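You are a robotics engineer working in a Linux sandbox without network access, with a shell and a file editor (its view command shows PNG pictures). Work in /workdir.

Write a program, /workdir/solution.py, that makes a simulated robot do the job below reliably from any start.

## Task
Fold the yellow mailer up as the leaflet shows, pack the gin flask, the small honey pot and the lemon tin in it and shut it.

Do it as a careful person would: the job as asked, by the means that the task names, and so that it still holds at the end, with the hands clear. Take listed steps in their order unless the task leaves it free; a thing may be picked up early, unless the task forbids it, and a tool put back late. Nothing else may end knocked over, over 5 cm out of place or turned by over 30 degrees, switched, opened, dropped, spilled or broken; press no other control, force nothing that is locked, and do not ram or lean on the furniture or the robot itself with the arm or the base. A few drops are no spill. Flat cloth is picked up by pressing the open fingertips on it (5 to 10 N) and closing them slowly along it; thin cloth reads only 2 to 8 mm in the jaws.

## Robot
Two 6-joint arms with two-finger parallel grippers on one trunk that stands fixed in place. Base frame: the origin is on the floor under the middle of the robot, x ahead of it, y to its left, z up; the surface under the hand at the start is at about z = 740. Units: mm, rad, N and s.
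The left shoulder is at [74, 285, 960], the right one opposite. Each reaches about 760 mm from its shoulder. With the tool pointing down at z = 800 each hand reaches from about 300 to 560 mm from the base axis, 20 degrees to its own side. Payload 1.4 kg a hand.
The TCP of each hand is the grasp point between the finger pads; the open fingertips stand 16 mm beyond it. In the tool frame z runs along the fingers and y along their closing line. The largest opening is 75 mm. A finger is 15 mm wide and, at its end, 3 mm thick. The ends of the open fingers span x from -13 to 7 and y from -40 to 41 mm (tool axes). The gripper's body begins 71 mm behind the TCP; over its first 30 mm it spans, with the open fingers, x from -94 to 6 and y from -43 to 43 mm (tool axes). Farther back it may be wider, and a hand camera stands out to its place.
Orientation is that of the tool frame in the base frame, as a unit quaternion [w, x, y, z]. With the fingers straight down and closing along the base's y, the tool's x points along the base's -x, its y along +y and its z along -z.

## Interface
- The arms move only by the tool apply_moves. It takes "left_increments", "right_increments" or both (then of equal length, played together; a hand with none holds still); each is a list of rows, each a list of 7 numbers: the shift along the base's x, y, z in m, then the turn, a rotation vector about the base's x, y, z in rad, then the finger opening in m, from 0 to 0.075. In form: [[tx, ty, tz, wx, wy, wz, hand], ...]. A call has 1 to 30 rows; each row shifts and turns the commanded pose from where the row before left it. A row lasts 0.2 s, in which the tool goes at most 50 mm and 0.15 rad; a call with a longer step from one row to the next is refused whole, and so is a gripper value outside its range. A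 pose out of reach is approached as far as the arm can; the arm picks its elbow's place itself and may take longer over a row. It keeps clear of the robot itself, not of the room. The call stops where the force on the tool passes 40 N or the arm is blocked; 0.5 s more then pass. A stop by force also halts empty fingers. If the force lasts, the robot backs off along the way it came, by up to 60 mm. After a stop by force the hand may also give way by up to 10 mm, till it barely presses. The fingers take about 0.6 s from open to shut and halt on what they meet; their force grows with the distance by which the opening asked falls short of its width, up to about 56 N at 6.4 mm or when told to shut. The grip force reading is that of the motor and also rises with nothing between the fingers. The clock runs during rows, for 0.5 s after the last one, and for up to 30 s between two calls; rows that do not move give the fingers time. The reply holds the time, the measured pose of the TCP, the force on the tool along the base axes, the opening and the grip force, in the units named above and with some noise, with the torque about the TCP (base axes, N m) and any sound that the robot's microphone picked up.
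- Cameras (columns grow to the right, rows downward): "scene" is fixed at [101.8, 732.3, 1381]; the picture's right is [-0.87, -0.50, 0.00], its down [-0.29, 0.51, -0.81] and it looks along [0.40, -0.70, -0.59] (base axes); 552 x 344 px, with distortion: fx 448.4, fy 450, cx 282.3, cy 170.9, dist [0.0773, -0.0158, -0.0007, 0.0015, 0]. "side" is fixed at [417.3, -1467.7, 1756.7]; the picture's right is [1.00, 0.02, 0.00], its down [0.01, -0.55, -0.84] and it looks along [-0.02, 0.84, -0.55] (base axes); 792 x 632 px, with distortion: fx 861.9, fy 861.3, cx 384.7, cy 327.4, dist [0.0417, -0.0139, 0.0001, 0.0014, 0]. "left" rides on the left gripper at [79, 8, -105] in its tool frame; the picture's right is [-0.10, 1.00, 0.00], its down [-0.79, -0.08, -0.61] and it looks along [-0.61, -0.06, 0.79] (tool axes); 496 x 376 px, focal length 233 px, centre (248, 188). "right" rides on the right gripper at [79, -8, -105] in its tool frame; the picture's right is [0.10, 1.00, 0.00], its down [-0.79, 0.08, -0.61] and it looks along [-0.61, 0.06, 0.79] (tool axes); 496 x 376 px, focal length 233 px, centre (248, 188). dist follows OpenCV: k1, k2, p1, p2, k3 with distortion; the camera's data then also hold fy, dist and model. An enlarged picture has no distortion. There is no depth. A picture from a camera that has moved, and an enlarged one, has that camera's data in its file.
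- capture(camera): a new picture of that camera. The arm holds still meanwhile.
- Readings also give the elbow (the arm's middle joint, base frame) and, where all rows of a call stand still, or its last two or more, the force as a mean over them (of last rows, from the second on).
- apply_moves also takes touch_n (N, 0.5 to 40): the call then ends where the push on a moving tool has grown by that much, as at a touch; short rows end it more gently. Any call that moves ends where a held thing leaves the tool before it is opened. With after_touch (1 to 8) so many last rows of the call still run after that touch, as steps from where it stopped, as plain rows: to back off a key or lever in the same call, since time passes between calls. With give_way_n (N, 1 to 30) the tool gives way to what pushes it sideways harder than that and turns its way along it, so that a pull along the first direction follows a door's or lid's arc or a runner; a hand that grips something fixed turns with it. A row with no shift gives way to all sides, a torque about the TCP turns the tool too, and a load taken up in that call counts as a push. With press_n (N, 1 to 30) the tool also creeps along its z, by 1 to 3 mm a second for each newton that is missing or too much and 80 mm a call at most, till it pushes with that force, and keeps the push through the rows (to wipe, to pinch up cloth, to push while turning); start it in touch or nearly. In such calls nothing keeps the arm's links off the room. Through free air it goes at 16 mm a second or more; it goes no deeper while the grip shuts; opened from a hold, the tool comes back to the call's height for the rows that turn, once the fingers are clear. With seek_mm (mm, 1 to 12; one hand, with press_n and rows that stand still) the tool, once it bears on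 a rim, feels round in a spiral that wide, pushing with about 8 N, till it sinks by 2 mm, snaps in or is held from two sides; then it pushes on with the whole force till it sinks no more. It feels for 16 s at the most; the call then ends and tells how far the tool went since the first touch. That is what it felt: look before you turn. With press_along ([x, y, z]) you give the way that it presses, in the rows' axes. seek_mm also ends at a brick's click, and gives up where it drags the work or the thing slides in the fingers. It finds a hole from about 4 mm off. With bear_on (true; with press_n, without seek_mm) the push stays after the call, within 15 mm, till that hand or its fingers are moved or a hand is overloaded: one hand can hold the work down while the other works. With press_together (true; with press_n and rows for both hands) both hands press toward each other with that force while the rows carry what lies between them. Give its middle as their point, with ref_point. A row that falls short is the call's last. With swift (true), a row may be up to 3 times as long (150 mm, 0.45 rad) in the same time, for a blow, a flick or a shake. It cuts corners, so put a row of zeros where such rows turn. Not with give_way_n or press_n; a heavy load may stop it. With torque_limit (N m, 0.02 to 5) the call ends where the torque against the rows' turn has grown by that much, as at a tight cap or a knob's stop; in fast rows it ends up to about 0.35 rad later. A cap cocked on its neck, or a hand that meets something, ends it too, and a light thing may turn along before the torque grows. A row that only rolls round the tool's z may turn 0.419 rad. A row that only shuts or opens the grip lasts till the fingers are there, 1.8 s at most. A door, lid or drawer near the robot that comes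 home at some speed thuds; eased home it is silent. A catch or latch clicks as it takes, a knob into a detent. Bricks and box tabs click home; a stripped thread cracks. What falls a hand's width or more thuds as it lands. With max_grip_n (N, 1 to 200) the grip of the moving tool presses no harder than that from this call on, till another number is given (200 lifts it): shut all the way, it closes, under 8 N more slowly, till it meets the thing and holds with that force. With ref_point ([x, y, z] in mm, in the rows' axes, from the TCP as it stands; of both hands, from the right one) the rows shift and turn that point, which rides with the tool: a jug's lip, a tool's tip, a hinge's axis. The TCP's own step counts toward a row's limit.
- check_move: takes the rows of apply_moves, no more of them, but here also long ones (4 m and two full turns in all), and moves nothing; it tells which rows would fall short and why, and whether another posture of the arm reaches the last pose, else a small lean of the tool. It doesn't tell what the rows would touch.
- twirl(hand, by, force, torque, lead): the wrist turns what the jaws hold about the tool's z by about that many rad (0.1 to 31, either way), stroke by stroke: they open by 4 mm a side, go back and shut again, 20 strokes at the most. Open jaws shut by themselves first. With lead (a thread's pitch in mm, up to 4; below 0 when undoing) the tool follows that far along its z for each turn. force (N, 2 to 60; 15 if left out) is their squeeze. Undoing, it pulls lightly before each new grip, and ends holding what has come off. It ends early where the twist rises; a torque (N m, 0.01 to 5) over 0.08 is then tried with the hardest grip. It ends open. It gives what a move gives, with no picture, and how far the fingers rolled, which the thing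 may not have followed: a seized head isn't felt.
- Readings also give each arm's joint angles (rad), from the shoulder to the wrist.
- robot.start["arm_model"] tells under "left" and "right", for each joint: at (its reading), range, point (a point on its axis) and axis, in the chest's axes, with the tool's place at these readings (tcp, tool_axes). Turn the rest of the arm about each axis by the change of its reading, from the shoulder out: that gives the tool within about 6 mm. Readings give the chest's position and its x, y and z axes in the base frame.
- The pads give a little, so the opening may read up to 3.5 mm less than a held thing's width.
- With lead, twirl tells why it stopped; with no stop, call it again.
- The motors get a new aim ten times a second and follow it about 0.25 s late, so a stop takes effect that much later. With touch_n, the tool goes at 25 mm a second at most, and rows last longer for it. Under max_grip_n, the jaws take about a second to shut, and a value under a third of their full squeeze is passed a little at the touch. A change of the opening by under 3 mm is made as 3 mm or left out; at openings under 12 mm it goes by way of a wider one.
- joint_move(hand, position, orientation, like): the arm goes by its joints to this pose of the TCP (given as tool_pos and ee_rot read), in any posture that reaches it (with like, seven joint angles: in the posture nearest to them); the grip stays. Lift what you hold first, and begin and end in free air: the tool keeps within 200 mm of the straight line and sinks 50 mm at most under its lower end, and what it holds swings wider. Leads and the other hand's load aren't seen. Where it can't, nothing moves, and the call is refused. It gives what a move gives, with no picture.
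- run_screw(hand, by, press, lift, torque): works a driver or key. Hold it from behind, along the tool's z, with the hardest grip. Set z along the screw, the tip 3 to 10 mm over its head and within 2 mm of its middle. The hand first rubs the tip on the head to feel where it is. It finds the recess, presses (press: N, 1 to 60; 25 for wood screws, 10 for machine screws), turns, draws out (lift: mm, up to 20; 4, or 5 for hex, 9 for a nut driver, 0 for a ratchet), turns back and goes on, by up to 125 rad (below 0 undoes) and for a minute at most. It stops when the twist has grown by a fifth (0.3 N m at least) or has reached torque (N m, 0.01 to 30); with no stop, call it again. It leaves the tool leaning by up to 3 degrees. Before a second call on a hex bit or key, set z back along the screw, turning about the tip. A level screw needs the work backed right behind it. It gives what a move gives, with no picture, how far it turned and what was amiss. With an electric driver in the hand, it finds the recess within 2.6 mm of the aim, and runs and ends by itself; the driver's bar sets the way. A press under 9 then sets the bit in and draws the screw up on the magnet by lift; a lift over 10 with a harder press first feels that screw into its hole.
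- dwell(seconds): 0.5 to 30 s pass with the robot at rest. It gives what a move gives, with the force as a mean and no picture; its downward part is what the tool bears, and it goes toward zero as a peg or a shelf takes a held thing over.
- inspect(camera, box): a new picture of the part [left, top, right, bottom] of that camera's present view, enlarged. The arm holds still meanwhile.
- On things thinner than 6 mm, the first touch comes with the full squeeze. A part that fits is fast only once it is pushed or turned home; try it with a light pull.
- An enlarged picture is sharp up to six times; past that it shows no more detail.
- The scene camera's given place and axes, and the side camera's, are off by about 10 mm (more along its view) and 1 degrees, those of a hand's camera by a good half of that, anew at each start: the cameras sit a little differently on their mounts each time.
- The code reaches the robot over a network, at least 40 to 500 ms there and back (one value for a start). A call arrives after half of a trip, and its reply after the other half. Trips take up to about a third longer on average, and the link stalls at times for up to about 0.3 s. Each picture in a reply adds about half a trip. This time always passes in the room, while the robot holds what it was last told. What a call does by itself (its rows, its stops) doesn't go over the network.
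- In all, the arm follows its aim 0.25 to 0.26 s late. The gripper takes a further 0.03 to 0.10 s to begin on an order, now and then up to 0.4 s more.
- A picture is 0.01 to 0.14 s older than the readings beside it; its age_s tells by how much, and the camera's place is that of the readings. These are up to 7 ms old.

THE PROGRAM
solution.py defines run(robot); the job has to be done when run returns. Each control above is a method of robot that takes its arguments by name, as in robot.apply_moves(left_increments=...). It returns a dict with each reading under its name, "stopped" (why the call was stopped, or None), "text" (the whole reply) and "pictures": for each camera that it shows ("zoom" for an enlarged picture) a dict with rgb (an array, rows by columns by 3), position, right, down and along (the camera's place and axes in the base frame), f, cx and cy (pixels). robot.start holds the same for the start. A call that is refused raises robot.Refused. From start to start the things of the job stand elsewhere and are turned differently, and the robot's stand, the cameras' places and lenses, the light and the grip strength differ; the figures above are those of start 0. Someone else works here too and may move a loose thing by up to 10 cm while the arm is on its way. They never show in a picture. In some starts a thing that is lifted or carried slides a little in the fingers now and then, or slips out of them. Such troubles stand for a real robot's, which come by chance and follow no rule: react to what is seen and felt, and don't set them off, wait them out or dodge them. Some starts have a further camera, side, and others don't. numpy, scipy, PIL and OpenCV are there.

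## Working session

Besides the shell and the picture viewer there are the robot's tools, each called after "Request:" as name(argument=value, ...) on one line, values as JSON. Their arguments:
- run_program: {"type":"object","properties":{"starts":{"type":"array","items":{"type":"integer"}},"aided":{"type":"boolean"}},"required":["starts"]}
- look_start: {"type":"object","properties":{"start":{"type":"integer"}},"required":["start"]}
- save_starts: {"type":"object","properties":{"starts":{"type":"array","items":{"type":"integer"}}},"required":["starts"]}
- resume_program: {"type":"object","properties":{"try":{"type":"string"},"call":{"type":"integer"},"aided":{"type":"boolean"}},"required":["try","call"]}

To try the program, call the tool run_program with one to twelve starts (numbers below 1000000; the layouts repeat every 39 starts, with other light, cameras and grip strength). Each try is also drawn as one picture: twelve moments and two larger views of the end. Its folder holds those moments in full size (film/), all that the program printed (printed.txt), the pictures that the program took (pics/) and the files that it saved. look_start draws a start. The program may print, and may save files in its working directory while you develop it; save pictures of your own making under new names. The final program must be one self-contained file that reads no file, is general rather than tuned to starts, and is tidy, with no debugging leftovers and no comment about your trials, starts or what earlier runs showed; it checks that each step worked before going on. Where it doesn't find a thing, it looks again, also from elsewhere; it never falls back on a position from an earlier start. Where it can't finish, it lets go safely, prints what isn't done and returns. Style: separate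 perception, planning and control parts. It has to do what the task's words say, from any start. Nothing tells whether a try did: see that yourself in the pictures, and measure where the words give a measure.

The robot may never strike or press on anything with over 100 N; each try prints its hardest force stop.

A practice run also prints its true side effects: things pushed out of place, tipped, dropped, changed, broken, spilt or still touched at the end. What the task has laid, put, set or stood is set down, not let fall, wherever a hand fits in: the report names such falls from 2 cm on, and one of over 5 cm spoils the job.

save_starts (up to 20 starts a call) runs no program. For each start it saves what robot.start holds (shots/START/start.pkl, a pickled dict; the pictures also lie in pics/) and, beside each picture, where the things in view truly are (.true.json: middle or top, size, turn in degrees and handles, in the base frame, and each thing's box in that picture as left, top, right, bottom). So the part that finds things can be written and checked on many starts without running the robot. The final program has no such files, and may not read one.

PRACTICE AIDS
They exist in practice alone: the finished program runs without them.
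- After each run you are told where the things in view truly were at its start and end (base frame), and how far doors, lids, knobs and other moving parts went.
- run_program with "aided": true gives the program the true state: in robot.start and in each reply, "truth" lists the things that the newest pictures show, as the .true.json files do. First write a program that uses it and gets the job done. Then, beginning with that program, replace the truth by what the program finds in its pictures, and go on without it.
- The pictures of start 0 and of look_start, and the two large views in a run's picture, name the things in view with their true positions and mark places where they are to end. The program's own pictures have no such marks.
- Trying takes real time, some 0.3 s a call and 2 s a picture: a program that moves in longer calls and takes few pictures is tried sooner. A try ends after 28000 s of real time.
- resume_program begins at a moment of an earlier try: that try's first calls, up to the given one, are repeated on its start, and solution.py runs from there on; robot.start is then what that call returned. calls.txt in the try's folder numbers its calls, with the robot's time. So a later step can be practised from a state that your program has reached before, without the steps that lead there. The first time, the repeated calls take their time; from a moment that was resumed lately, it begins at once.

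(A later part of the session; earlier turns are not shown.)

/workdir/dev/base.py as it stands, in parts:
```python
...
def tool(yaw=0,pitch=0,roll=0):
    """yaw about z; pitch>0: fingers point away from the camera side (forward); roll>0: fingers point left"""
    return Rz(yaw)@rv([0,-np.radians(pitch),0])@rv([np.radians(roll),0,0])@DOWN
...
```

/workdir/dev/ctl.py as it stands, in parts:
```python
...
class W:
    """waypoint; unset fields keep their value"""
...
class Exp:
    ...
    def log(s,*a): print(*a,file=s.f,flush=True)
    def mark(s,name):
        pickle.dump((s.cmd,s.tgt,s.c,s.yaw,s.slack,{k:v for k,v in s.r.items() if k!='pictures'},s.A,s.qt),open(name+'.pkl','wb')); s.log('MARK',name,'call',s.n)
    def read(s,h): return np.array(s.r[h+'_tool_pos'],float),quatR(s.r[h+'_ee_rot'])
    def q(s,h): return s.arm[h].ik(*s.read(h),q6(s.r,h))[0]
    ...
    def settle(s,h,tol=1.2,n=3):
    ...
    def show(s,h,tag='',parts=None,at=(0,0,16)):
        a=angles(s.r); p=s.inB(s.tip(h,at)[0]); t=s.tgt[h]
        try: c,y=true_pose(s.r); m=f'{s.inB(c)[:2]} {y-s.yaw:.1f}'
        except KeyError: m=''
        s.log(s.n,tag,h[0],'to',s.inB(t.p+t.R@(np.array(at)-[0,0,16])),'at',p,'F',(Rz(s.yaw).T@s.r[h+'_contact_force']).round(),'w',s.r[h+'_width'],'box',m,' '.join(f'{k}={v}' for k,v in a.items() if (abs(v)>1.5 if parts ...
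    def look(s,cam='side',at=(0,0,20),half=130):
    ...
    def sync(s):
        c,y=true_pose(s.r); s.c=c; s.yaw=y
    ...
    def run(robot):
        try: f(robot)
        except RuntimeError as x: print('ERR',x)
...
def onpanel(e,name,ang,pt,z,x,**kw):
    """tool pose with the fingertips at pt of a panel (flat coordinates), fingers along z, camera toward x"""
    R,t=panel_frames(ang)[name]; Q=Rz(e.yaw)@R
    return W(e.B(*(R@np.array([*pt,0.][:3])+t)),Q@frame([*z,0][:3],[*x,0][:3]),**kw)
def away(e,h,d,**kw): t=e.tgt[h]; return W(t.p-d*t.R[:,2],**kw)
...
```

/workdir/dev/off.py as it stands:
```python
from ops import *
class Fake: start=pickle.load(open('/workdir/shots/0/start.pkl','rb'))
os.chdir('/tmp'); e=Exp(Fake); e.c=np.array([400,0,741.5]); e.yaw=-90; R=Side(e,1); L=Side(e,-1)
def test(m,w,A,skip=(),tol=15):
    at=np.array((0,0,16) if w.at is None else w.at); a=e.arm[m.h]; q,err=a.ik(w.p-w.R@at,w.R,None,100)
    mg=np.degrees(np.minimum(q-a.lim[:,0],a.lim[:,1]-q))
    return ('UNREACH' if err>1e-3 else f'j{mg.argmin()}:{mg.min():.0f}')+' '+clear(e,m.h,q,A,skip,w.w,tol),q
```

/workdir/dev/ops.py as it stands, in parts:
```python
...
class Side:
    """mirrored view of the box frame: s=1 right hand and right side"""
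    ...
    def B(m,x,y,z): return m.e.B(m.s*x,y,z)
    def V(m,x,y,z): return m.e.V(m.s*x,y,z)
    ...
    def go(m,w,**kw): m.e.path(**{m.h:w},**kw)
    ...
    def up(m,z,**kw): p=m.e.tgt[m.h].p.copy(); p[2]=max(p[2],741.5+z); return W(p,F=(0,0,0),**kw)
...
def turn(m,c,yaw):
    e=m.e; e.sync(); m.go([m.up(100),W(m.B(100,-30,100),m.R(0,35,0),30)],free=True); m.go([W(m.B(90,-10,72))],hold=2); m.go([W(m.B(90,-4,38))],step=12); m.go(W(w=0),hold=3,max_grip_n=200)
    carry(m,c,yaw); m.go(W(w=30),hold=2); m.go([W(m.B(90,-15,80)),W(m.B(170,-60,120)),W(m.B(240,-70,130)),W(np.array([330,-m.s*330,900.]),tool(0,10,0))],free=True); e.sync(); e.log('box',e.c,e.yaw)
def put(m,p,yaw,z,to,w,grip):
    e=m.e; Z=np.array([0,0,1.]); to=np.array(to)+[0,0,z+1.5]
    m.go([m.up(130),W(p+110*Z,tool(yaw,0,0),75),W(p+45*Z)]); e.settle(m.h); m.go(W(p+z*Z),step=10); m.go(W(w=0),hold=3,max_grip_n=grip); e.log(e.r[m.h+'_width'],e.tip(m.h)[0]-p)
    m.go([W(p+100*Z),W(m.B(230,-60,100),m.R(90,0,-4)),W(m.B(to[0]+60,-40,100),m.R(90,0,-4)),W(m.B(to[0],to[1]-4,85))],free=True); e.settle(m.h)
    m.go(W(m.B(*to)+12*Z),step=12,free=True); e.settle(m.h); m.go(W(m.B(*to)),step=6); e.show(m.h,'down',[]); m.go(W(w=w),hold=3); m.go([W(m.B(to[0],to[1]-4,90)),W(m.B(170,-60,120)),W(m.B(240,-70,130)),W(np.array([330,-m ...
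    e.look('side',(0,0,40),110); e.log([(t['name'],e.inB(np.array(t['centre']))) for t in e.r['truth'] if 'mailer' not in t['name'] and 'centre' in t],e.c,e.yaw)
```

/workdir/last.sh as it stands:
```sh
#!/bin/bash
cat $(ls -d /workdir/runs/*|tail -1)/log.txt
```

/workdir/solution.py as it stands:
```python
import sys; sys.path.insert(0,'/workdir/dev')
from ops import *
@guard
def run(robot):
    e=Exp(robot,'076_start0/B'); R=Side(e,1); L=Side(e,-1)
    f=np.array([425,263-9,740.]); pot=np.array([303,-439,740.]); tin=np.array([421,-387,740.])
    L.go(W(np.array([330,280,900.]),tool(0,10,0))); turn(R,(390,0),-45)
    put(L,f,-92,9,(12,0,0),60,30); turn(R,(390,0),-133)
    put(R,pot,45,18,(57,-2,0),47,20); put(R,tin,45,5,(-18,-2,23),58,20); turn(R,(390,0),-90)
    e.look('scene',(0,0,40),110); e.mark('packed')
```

View /workdir/v/a.png

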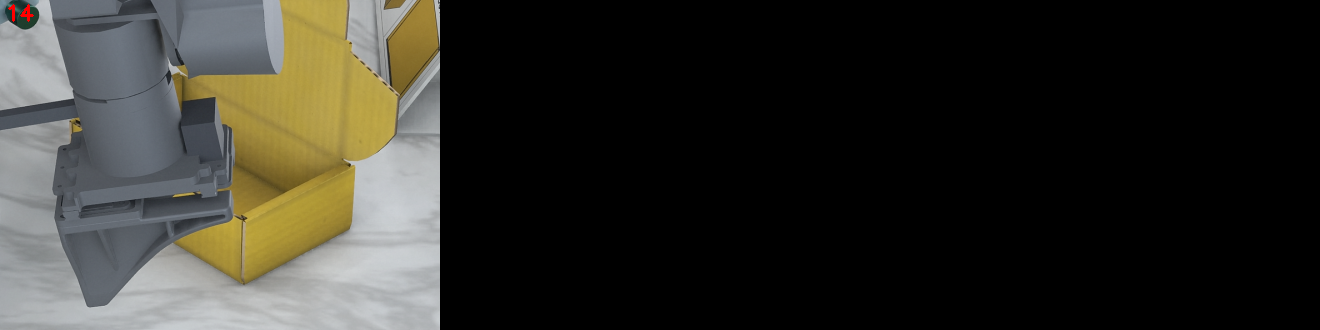

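```bash
cd /workdir
python - <<'E'
s=open('dev/ops.py').read()
s=s.replace("W(p+100*Z),W(m.B(230,-60,100),m.R(90,0,-4)),W(m.B(to[0]+60,-40,100),m.R(90,0,-4)),","W(p+100*Z),W(np.array([330,-m.s*250,970.]),m.R(90,0,-15)),W(m.B(to[0]+60,-40,230),m.R(90,0,-15)),W(m.B(to[0]+30,-30,110),m.R(90,0,-4)),")
s=s.replace("m.go([W(m.B(to[0],to[1]-4,90)),W(m.B(170,-60,120)),W(m.B(240,-70,130)),W(np.array([330,-m.s*330,900.]),tool(0,10,0))])","m.go([W(m.B(to[0],to[1]-4,90)),W(m.B(to[0]+30,-30,110)),W(m.B(to[0]+60,-40,230),m.R(90,0,-15)),W(np.array([330,-m.s*300,970.]),tool(0,20,0))],free=True)")
s=s.replace("W(m.B(170,-60,120)),W(m.B(240,-70,130)),W(np.array([330,-m.s*330,900.]),tool(0,10,0))","W(m.B(110,-30,230)),W(np.array([330,-m.s*300,970.]),tool(0,20,0))")
s=s.replace("m.go([m.up(100),W(m.B(100,-30,100),m.R(0,35,0),30)],free=True)","m.go([W(m.B(110,-30,200),m.R(0,35,0),30),W(m.B(100,-30,100))],free=True)")
open('dev/ops.py','w').write(s)
E
cat > /tmp/dry.py <<'E'
import sys,os,pickle; sys.path.insert(0,'/workdir/dev')
import ctl
from ops import *
os.chdir('/tmp')
class Fake:
    start=pickle.load(open('/workdir/shots/0/start.pkl','rb'))
def path(orig):
    def f(s,*a,**k):
        def am(**kw):
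            r=dict(s.r); r['stopped']=None; r['text']=''; r['truth']=[]
            for h in s.arm:
                p,R=s.arm[h].fk(s.qt[h]-s.DQ[h]); x=Rot.from_matrix(R).as_quat(); r[h+'_tool_pos']=p; r[h+'_ee_rot']=[x[3],*x[:3]]; q=np.zeros(7); q[[0,1,3,4,5,6]]=s.qt[h]-s.DQ[h]; r[h+'_joint angles']=q; r[h+'_width']=s.tgt[h].w
            return r
        s.robot.apply_moves=am; return orig(s,*a,**k)
    return f
Exp.path=path(Exp.path); Exp.look=lambda *a,**k:None; Exp.sync=lambda s:None; Exp.mark=lambda *a:None
import ops
_c=ops.carry
def carry(m,c,yaw): _c(m,c,yaw); m.e.c=np.array([*c,741.5]); m.e.yaw=yaw
ops.carry=carry
exec(open('/workdir/solution.py').read()); run(Fake()); print(''.join(l[:200]+'\n' for l in open('/tmp/log.txt').read().split('\n') if l.startswith(('TOUCH','GAP','UNREACH','box'))))
E
cp /tmp/dry.py dev/dry.py; python dev/dry.py
```

```text
ERR unreachable
box [390.    0.  741.5] -45
UNREACH left [-72. -40. 230.] 0.03684021072851815 [ 54.   36.9  55.3  88.  104.8   9.3]
```

```bash
cd /workdir; python - <<'E'
s=open('dev/ops.py').read()
s=s.replace("W(p+100*Z),W(np.array([330,-m.s*250,970.]),m.R(90,0,-15)),W(m.B(to[0]+60,-40,230),m.R(90,0,-15)),","W(p+150*Z),W(m.B(200,60,170),m.R(90,0,-4)),W(m.B(150,-15,150)),")
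s=s.replace("W(m.B(to[0]+60,-40,230),m.R(90,0,-15)),W(np.array([330,-m.s*300,970.]),tool(0,20,0))","W(m.B(150,-15,150)),W(m.B(200,60,170)),W(np.array([330,-m.s*300,930.]),tool(0,20,0))")
open('dev/ops.py','w').write(s)
E
python dev/dry.py
```

```text
box [390.    0.  741.5] -45
box [390.    0.  741.5] -133
box [390.    0.  741.5] -90
```

Request:
resume_program(try="076_start0", call=226, aided=true)

```text
start 0: the program ran to its end; ended at 573 s after 72 calls; force stops 0; side effects: none; picture: runs/080_start0/film.png
truly, at the start (base frame, mm): yellow mailer middle [398.0, -63.0, 741.0], turned -98.0 degrees; gin flask middle [425.0, 259.0, 751.0], turned 180.0 degrees; yellow mailer inside top [402.0, -63.0, 743.0], turned -98.0 degrees; small honey pot middle [303.0, -439.0, 756.0], turned 156.0 degrees; lemon tin middle [421.0, -387.0, 749.0], turned 136.0 degrees; yellow mailer left front ear middle [334.0, 62.0, 741.0], turned to -0.0 degrees (shut 90.0, open 0.0); yellow mailer front wall middle [317.0, -50.0, 741.0], turned to 0.0 degrees (shut 90.0, open 0.0); yellow mailer left outer wall middle [416.0, 59.0, 741.0], turned to -0.0 degrees (shut 90.0, open 0.0); yellow mailer left wall top middle [421.0, 91.0, 741.0], turned to 0.0 degrees (shut 90.0, open 0.0); yellow mailer right inner wall middle [371.0, -247.0, 741.0], turned to 0.0 degrees (shut 90.0, open 0.0); yellow mailer right wall top middle [376.0, -216.0, 741.0], turned to 0.0 degrees (shut 90.0, open 0.0); yellow mailer right front ear middle [301.0, -163.0, 741.0], turned to -0.0 degrees (shut 90.0, open 0.0); yellow mailer right outer wall middle [381.0, -184.0, 741.0], turned to -0.0 degrees (shut 90.0, open 0.0); yellow mailer left inner wall middle [426.0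, 122.0, 741.0], turned to 0.0 degrees (shut 90.0, open 0.0); yellow mailer left back ear middle [496.0, 38.0, 741.0], turned to 0.0 degrees (shut 90.0, open 0.0); yellow mailer right back ear middle [463.0, -187.0, 741.0], turned to 0.0 degrees (shut 90.0, open 0.0)
truly, at the end (base frame, mm): yellow mailer middle [391.0, 0.0, 741.0], turned -90.0 degrees; gin flask middle [386.0, 19.0, 754.0], turned -180.0 degrees; yellow mailer inside top [395.0, 0.0, 743.0], turned -90.0 degrees; small honey pot middle [388.0, -55.0, 759.0], turned -159.0 degrees; lemon tin middle [386.0, 13.0, 775.0], turned -180.0 degrees; yellow mailer left lid wing middle [448.0, 103.0, 853.0], turned to -1.3 degrees (shut 90.0, open 0.0); yellow mailer right lid wing middle [446.0, -104.0, 853.0], turned to 0.0 degrees (shut 90.0, open 0.0); yellow mailer left wall top middle [391.0, 90.0, 800.0], turned to 83.7 degrees (shut 90.0, open 0.0); yellow mailer left front ear middle [361.0, 90.0, 769.0], turned to 89.5 degrees (shut 90.0, open 0.0); yellow mailer left outer wall middle [391.0, 93.0, 771.0], turned to 89.5 degrees (shut 90.0, open 0.0); yellow mailer right wall top middle [390.0, -90.0, 799.0], turned to 91.7 degrees (shut 90.0, open 0.0); yellow mailer left inner wall middle [391.0, 86.0, 772.0], turned to 95.6 degrees (shut 90.0, open 0.0); yellow mailer right outer wall middle [390.0, -94.0, 771.0], turned to 89.5 degrees (shut 90.0, open 0.0); yellow mailer right inner wall middle [390.0, -87.0, 771.0], turned to 87.6 degrees (shut 90.0, open 0.0); box leaflet middle [622.0, 323.0, 873.0], turned -90.0 degrees; yellow mailer tuck flap middle [448.0, 0.0, 930.0], turned to -0.0 degrees (shut 90.0, open 0.0)
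truly, parts that move: yellow mailer left front ear turns from 90 (shut) to 0 (open) degrees: -0 at the start, -0 to 89.5 on the way, 89.5 at the end; yellow mailer front wall turns from 90 (shut) to 0 (open) degrees: 0 at the start, 0 to 89.5 on the way, 89.3 at the end; yellow mailer left outer wall turns from 90 (shut) to 0 (open) degrees: -0 at the start, -0 to 89.6 on the way, 89.5 at the end; yellow mailer left wall top turns from 90 (shut) to 0 (open) degrees: 0 at the start, 0 to 83.8 on the way, 83.7 at the end; yellow mailer right inner wall turns from 90 (shut) to 0 (open) degrees: 0 at the start, 0 to 87.7 on the way, 87.6 at the end; yellow mailer right wall top turns from 90 (shut) to 0 (open) degrees: 0 at the start, 0 to 93.8 on the way, 91.7 at the end; yellow mailer right front ear turns from 90 (shut) to 0 (open) degrees: -0 at the start, -0 to 89.5 on the way, 89.5 at the end; yellow mailer right outer wall turns from 90 (shut) to 0 (open) degrees: -0 at the start, -0 to 89.6 on the way, 89.5 at the end
```

```bash
cd /workdir; ./last.sh | cut -c1-230
```

```text
box [388.    1.  741.5] -45.04703053084205
  settle [4.1, 4.9, 2.6] 2.1
53.6 [0.3 1.  7.5]
  settle [4.2, 1.7, 2.8] 2.8
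  settle [1.8, 1.3, 4.0] 3.3
23 down l to [-12.   -0.   10.5] at [-10.3   0.3  12.5] F [-5.  0.  2.] w 53.6 box [0. 0.] 0.0 
[('gin flask', array([-19.7,  -4.6,  12.5])), ('small honey pot', array([ 257. , -364.5,   14.5])), ('lemon tin', array([ 301.5, -243.4,    7.5])), ('box leaflet', array([-70.2, 394.1, 131.5]))] [387.   -1.  741.5] -46.04887348892
box [389.   -1.  741.5] -132.72553210670034
  settle [2.4, 0.9] 0.9
40.0 [-1.6  0.2 15.6]
  settle [3.6, 2.3, 2.5] 1.5
  settle [1.5, 4.4, 3.6] 2.9
46 down r to [57.  -2.  19.5] at [54.5 -2.7 22. ] F [ 0. -0.  2.] w 40.0 box [0. 0.] 0.0 
[('gin flask', array([-20. ,  -4.9,  12.5])), ('small honey pot', array([56.5, -3.7, 17.5])), ('lemon tin', array([261.8, 285.4,   7.5])), ('box leaflet', array([-396.1,  -48.7,  131.5]))] [389.   -1.  741.5] -132.72553210670034
  settle [3.8, 0.8] 0.8
50.6 [-0.2 -1.2  3.9]
  settle [1.3, 2.2, 2.4] 3.9
  settle [2.4, 1.9, 0.5] 0.5
61 down r to [-18.   -2.   29.5] at [-19.4  -2.4  32.6] F [2. 1. 4.] w 50.6 box [0. 0.] 0.0 
[('gin flask', array([-20. ,  -4.9,  12.5])), ('small honey pot', array([56.5, -3.7, 17.5])), ('lemon tin', array([-14.4,  -5.1,  33.5])), ('box leaflet', array([-396.1,  -48.7,  131.5]))] [389.   -1.  741.5] -132.72553210670034
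box [391.    0.  741.5] -90.15401942869994
MARK packed call 72
```

View /workdir/v/a.png

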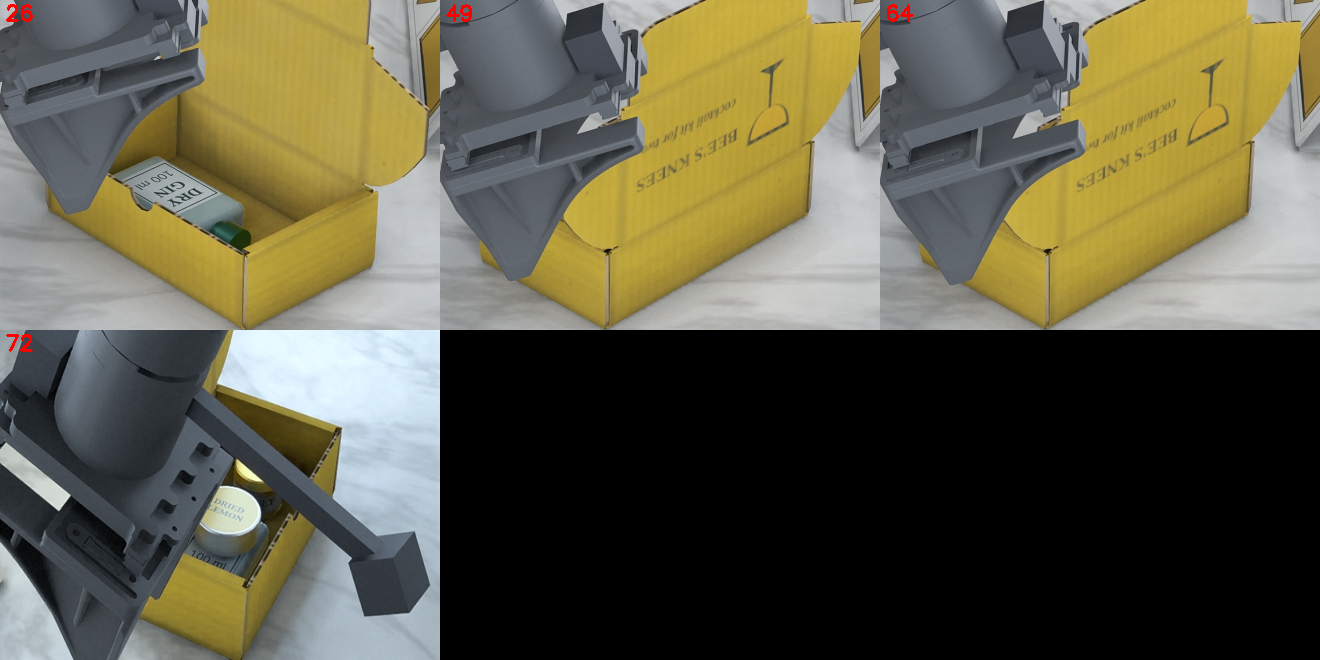

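```bash
cd /workdir
cat > /tmp/t.py <<'E'
import sys; sys.path.insert(0,'/workdir/dev')
from off import *
A0=dict(front=90,back=90,feR=90,feL=90,beR=90,beL=90,outR=90,outL=90,topR=90,topL=90,inR=90,inL=90)
for cx,cy,yaw in((390,0,-90),(440,0,-90),(490,0,-90),(440,50,-90),(440,0,-60),(440,50,-60)):
  e.c[:2]=cx,cy; e.yaw=yaw
  for beta in(45,60,75,90):
      out=[]; q=None
      for ph in(0,15,30,60,80,100,120,135):
        A={**A0,'tuck':ph}; b=np.radians(beta)
        w=onpanel(e,'tuck',A,(20,238),(-np.cos(b),-np.sin(b)),(np.sin(b),-np.cos(b)),w=3); a=e.arm['right']
        q,err=a.ik(w.p-16*w.R[:,2],w.R,q,100); mg=np.degrees(np.minimum(q-a.lim[:,0],a.lim[:,1]-q))
        out.append(' --  ' if err>1e-3 else f'j{mg.argmin()}:{mg.min():2.0f}')
        if err>1e-3: q=None
      print(cx,cy,yaw,beta,*out)
E
python /tmp/t.py
```

```text
390 0 -90 45 j3:44 j4:56 j2:55 j2:29 j3: 4  --    --    --  
390 0 -90 60 j3:28 j3:51 j5:61 j2:36 j3:11  --    --    --  
390 0 -90 75 j3:10 j3:36 j3:58 j2:46 j3:21  --    --    --  
390 0 -90 90  --   j3:18 j3:41 j4:41 j4:29  --    --    --  
440 0 -90 45 j3:34 j4:54 j5:55 j2:39 j3:10  --    --    --  
440 0 -90 60 j3:16 j3:45 j5:58 j2:44 j3:15  --    --    --  
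440 0 -90 75  --   j3:29 j3:55 j5:52 j3:24  --    --    --  
440 0 -90 90  --   j3: 6 j3:38 j4:45 j4:35  --    --    --  
490 0 -90 45 j3:17 j3:51 j5:53 j5:43 j3:17  --    --    --  
490 0 -90 60  --   j3:36 j5:55 j5:45 j3:21  --    --    --  
490 0 -90 75  --   j3:15 j3:50 j5:49 j3:28  --    --    --  
490 0 -90 90  --    --   j3:32 j4:49 j3:39  --    --    --  
440 50 -90 45 j3:35 j4:57 j5:60 j2:47 j3:15  --    --    --  
440 50 -90 60  --   j3:42 j5:62 j5:50 j3:21  --    --    --  
440 50 -90 75  --   j3:21 j3:50 j5:55 j3:31  --    --    --  
440 50 -90 90  --    --   j3:28 j4:43 j4:31  --    --    --  
440 0 -60 45  --   j3:15 j5:20 j5:22 j3:23  --    --    --  
440 0 -60 60  --   j3:20 j5:28 j5:28 j3:18  --    --    --  
440 0 -60 75  --   j3:20 j5:33 j5:32 j3:17  --    --    --  
440 0 -60 90  --   j3:17 j5:39 j5:35 j3:20  --    --    --  
440 50 -60 45  --   j3:14 j5:27 j5:28 j3:24  --    --    --  
440 50 -60 60  --   j3:14 j5:33 j5:31 j3:21  --    --    --  
440 50 -60 75  --    --   j5:38 j5:35 j3:22  --    --    --  
440 50 -60 90  --    --   j5:43 j5:38 j3:26  --    --    --  
```

```bash
cd /workdir; cat >> dev/ops.py <<'E'
def wing(m,w=56):
    e=m.e; P=['wing'+m.k,'lid','back']; a=np.array([0,-m.s*w/2,16]); 
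    def K(t,r,yaw,f=0,off=2,z=120):
        t=np.radians(t); u=np.array([np.cos(t),-np.sin(t),0]); n=np.array([-np.sin(t),-np.cos(t),0])
        return W(m.B(*([82,54,z]+r*u-off*n)),m.R(yaw,60,0),w,m.V(*n*f),a)
    m.go([W(m.B(200,10,170),m.R(60,45,0),w),K(-8,80,78,z=130),K(-12,36,78)],free=True); e.settle(m.h); e.show(m.h,'at',P,a); e.look('side',(40*m.s,20,100),130)
    for seg in([(0,36,78,1),(15,36,78,1.5),(30,36,78,1.5),(45,36,78,1.5)],[(60,36,78,1.5),(75,36,78,1.5),(90,36,75,1.5)],[(105,36,70,1.5),(120,36,65,1.5),(135,36,60,1.5)],[(150,36,55,1.5),(165,36,50,1.5),(180,36,50,2)]):
        m.go([K(*k) for k in seg],step=6); e.show(m.h,seg[-1][0],P,a)
    m.go([K(t,38,y,0) for t,y in((160,50),(140,55),(120,60),(100,65),(80,65))]+[K(70,80,65)],step=10); e.show(m.h,'off',P,a); e.look('side',(40*m.s,20,100),130)
    m.go([W(m.B(200,-10,170),m.R(60,45,0)),W(np.array([330,-m.s*300,930.]),tool(0,20,0))],free=True); e.sync()
def tuck(m,beta=70):
    e=m.e; P=['tuck','lid','back']; b=np.radians(beta); l=e.A.get('lid',0)
    def K(ph,lid,d=0,**kw): return onpanel(e,'tuck',dict(back=90,lid=lid,tuck=ph),(m.s*(15+d*np.cos(b)),248+d*np.sin(b)),(-m.s*np.cos(b),-np.sin(b)),(m.s*np.sin(b),-np.cos(b)),**kw)
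    w=K(0,l,w=50); w.R=K(22,l).R; u=W(w.p+[0,0,35]+m.V(0,-8,0),w.R,50)
    m.go([W(m.B(100,-20,240),w.R,50),u,w],free=True); e.settle(m.h); e.look('side',(0,20,150),130); e.show(m.h,'at',P)
    m.go(K(22,l,w=0),hold=3); e.show(m.h,'pinch',P)
    for ph,lid in((45,-3),(70,-8),(92,-10)): m.go(K(ph,lid),step=8); e.show(m.h,ph,P)
    e.look('side',(0,20,150),130)
    m.go(K(70,0),step=8); m.go(W(w=50),hold=2); m.go(away(e,m.h,45)); e.show(m.h,'off',P)
    m.go([W(m.B(150,-60,200)),W(np.array([330,-m.s*300,930.]),tool(0,20,0))],free=True); e.sync()
E
cat > solution.py <<'E'
import sys; sys.path.insert(0,'/workdir/dev')
from ops import *
@guard
def run(robot):
    e=Exp(robot,'080_start0/packed'); R=Side(e,1); L=Side(e,-1)
    wing(R); wing(L); e.mark('wings'); tuck(R); e.look('side',(0,20,100),140); e.show('right','end'); e.mark('tuck')
E
python dev/dry.py
```

```text
(no output)
```

```bash
cd /workdir; ls dev; cat solution.py
```

```text
__pycache__
base.py
ctl.py
dry.py
exp.py
model.py
off.py
ops.py
import sys; sys.path.insert(0,'/workdir/dev')
from ops import *
@guard
def run(robot):
    e=Exp(robot,'080_start0/packed'); R=Side(e,1); L=Side(e,-1)
    wing(R); wing(L); e.mark('wings'); tuck(R); e.look('side',(0,20,100),140); e.show('right','end'); e.mark('tuck')
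```

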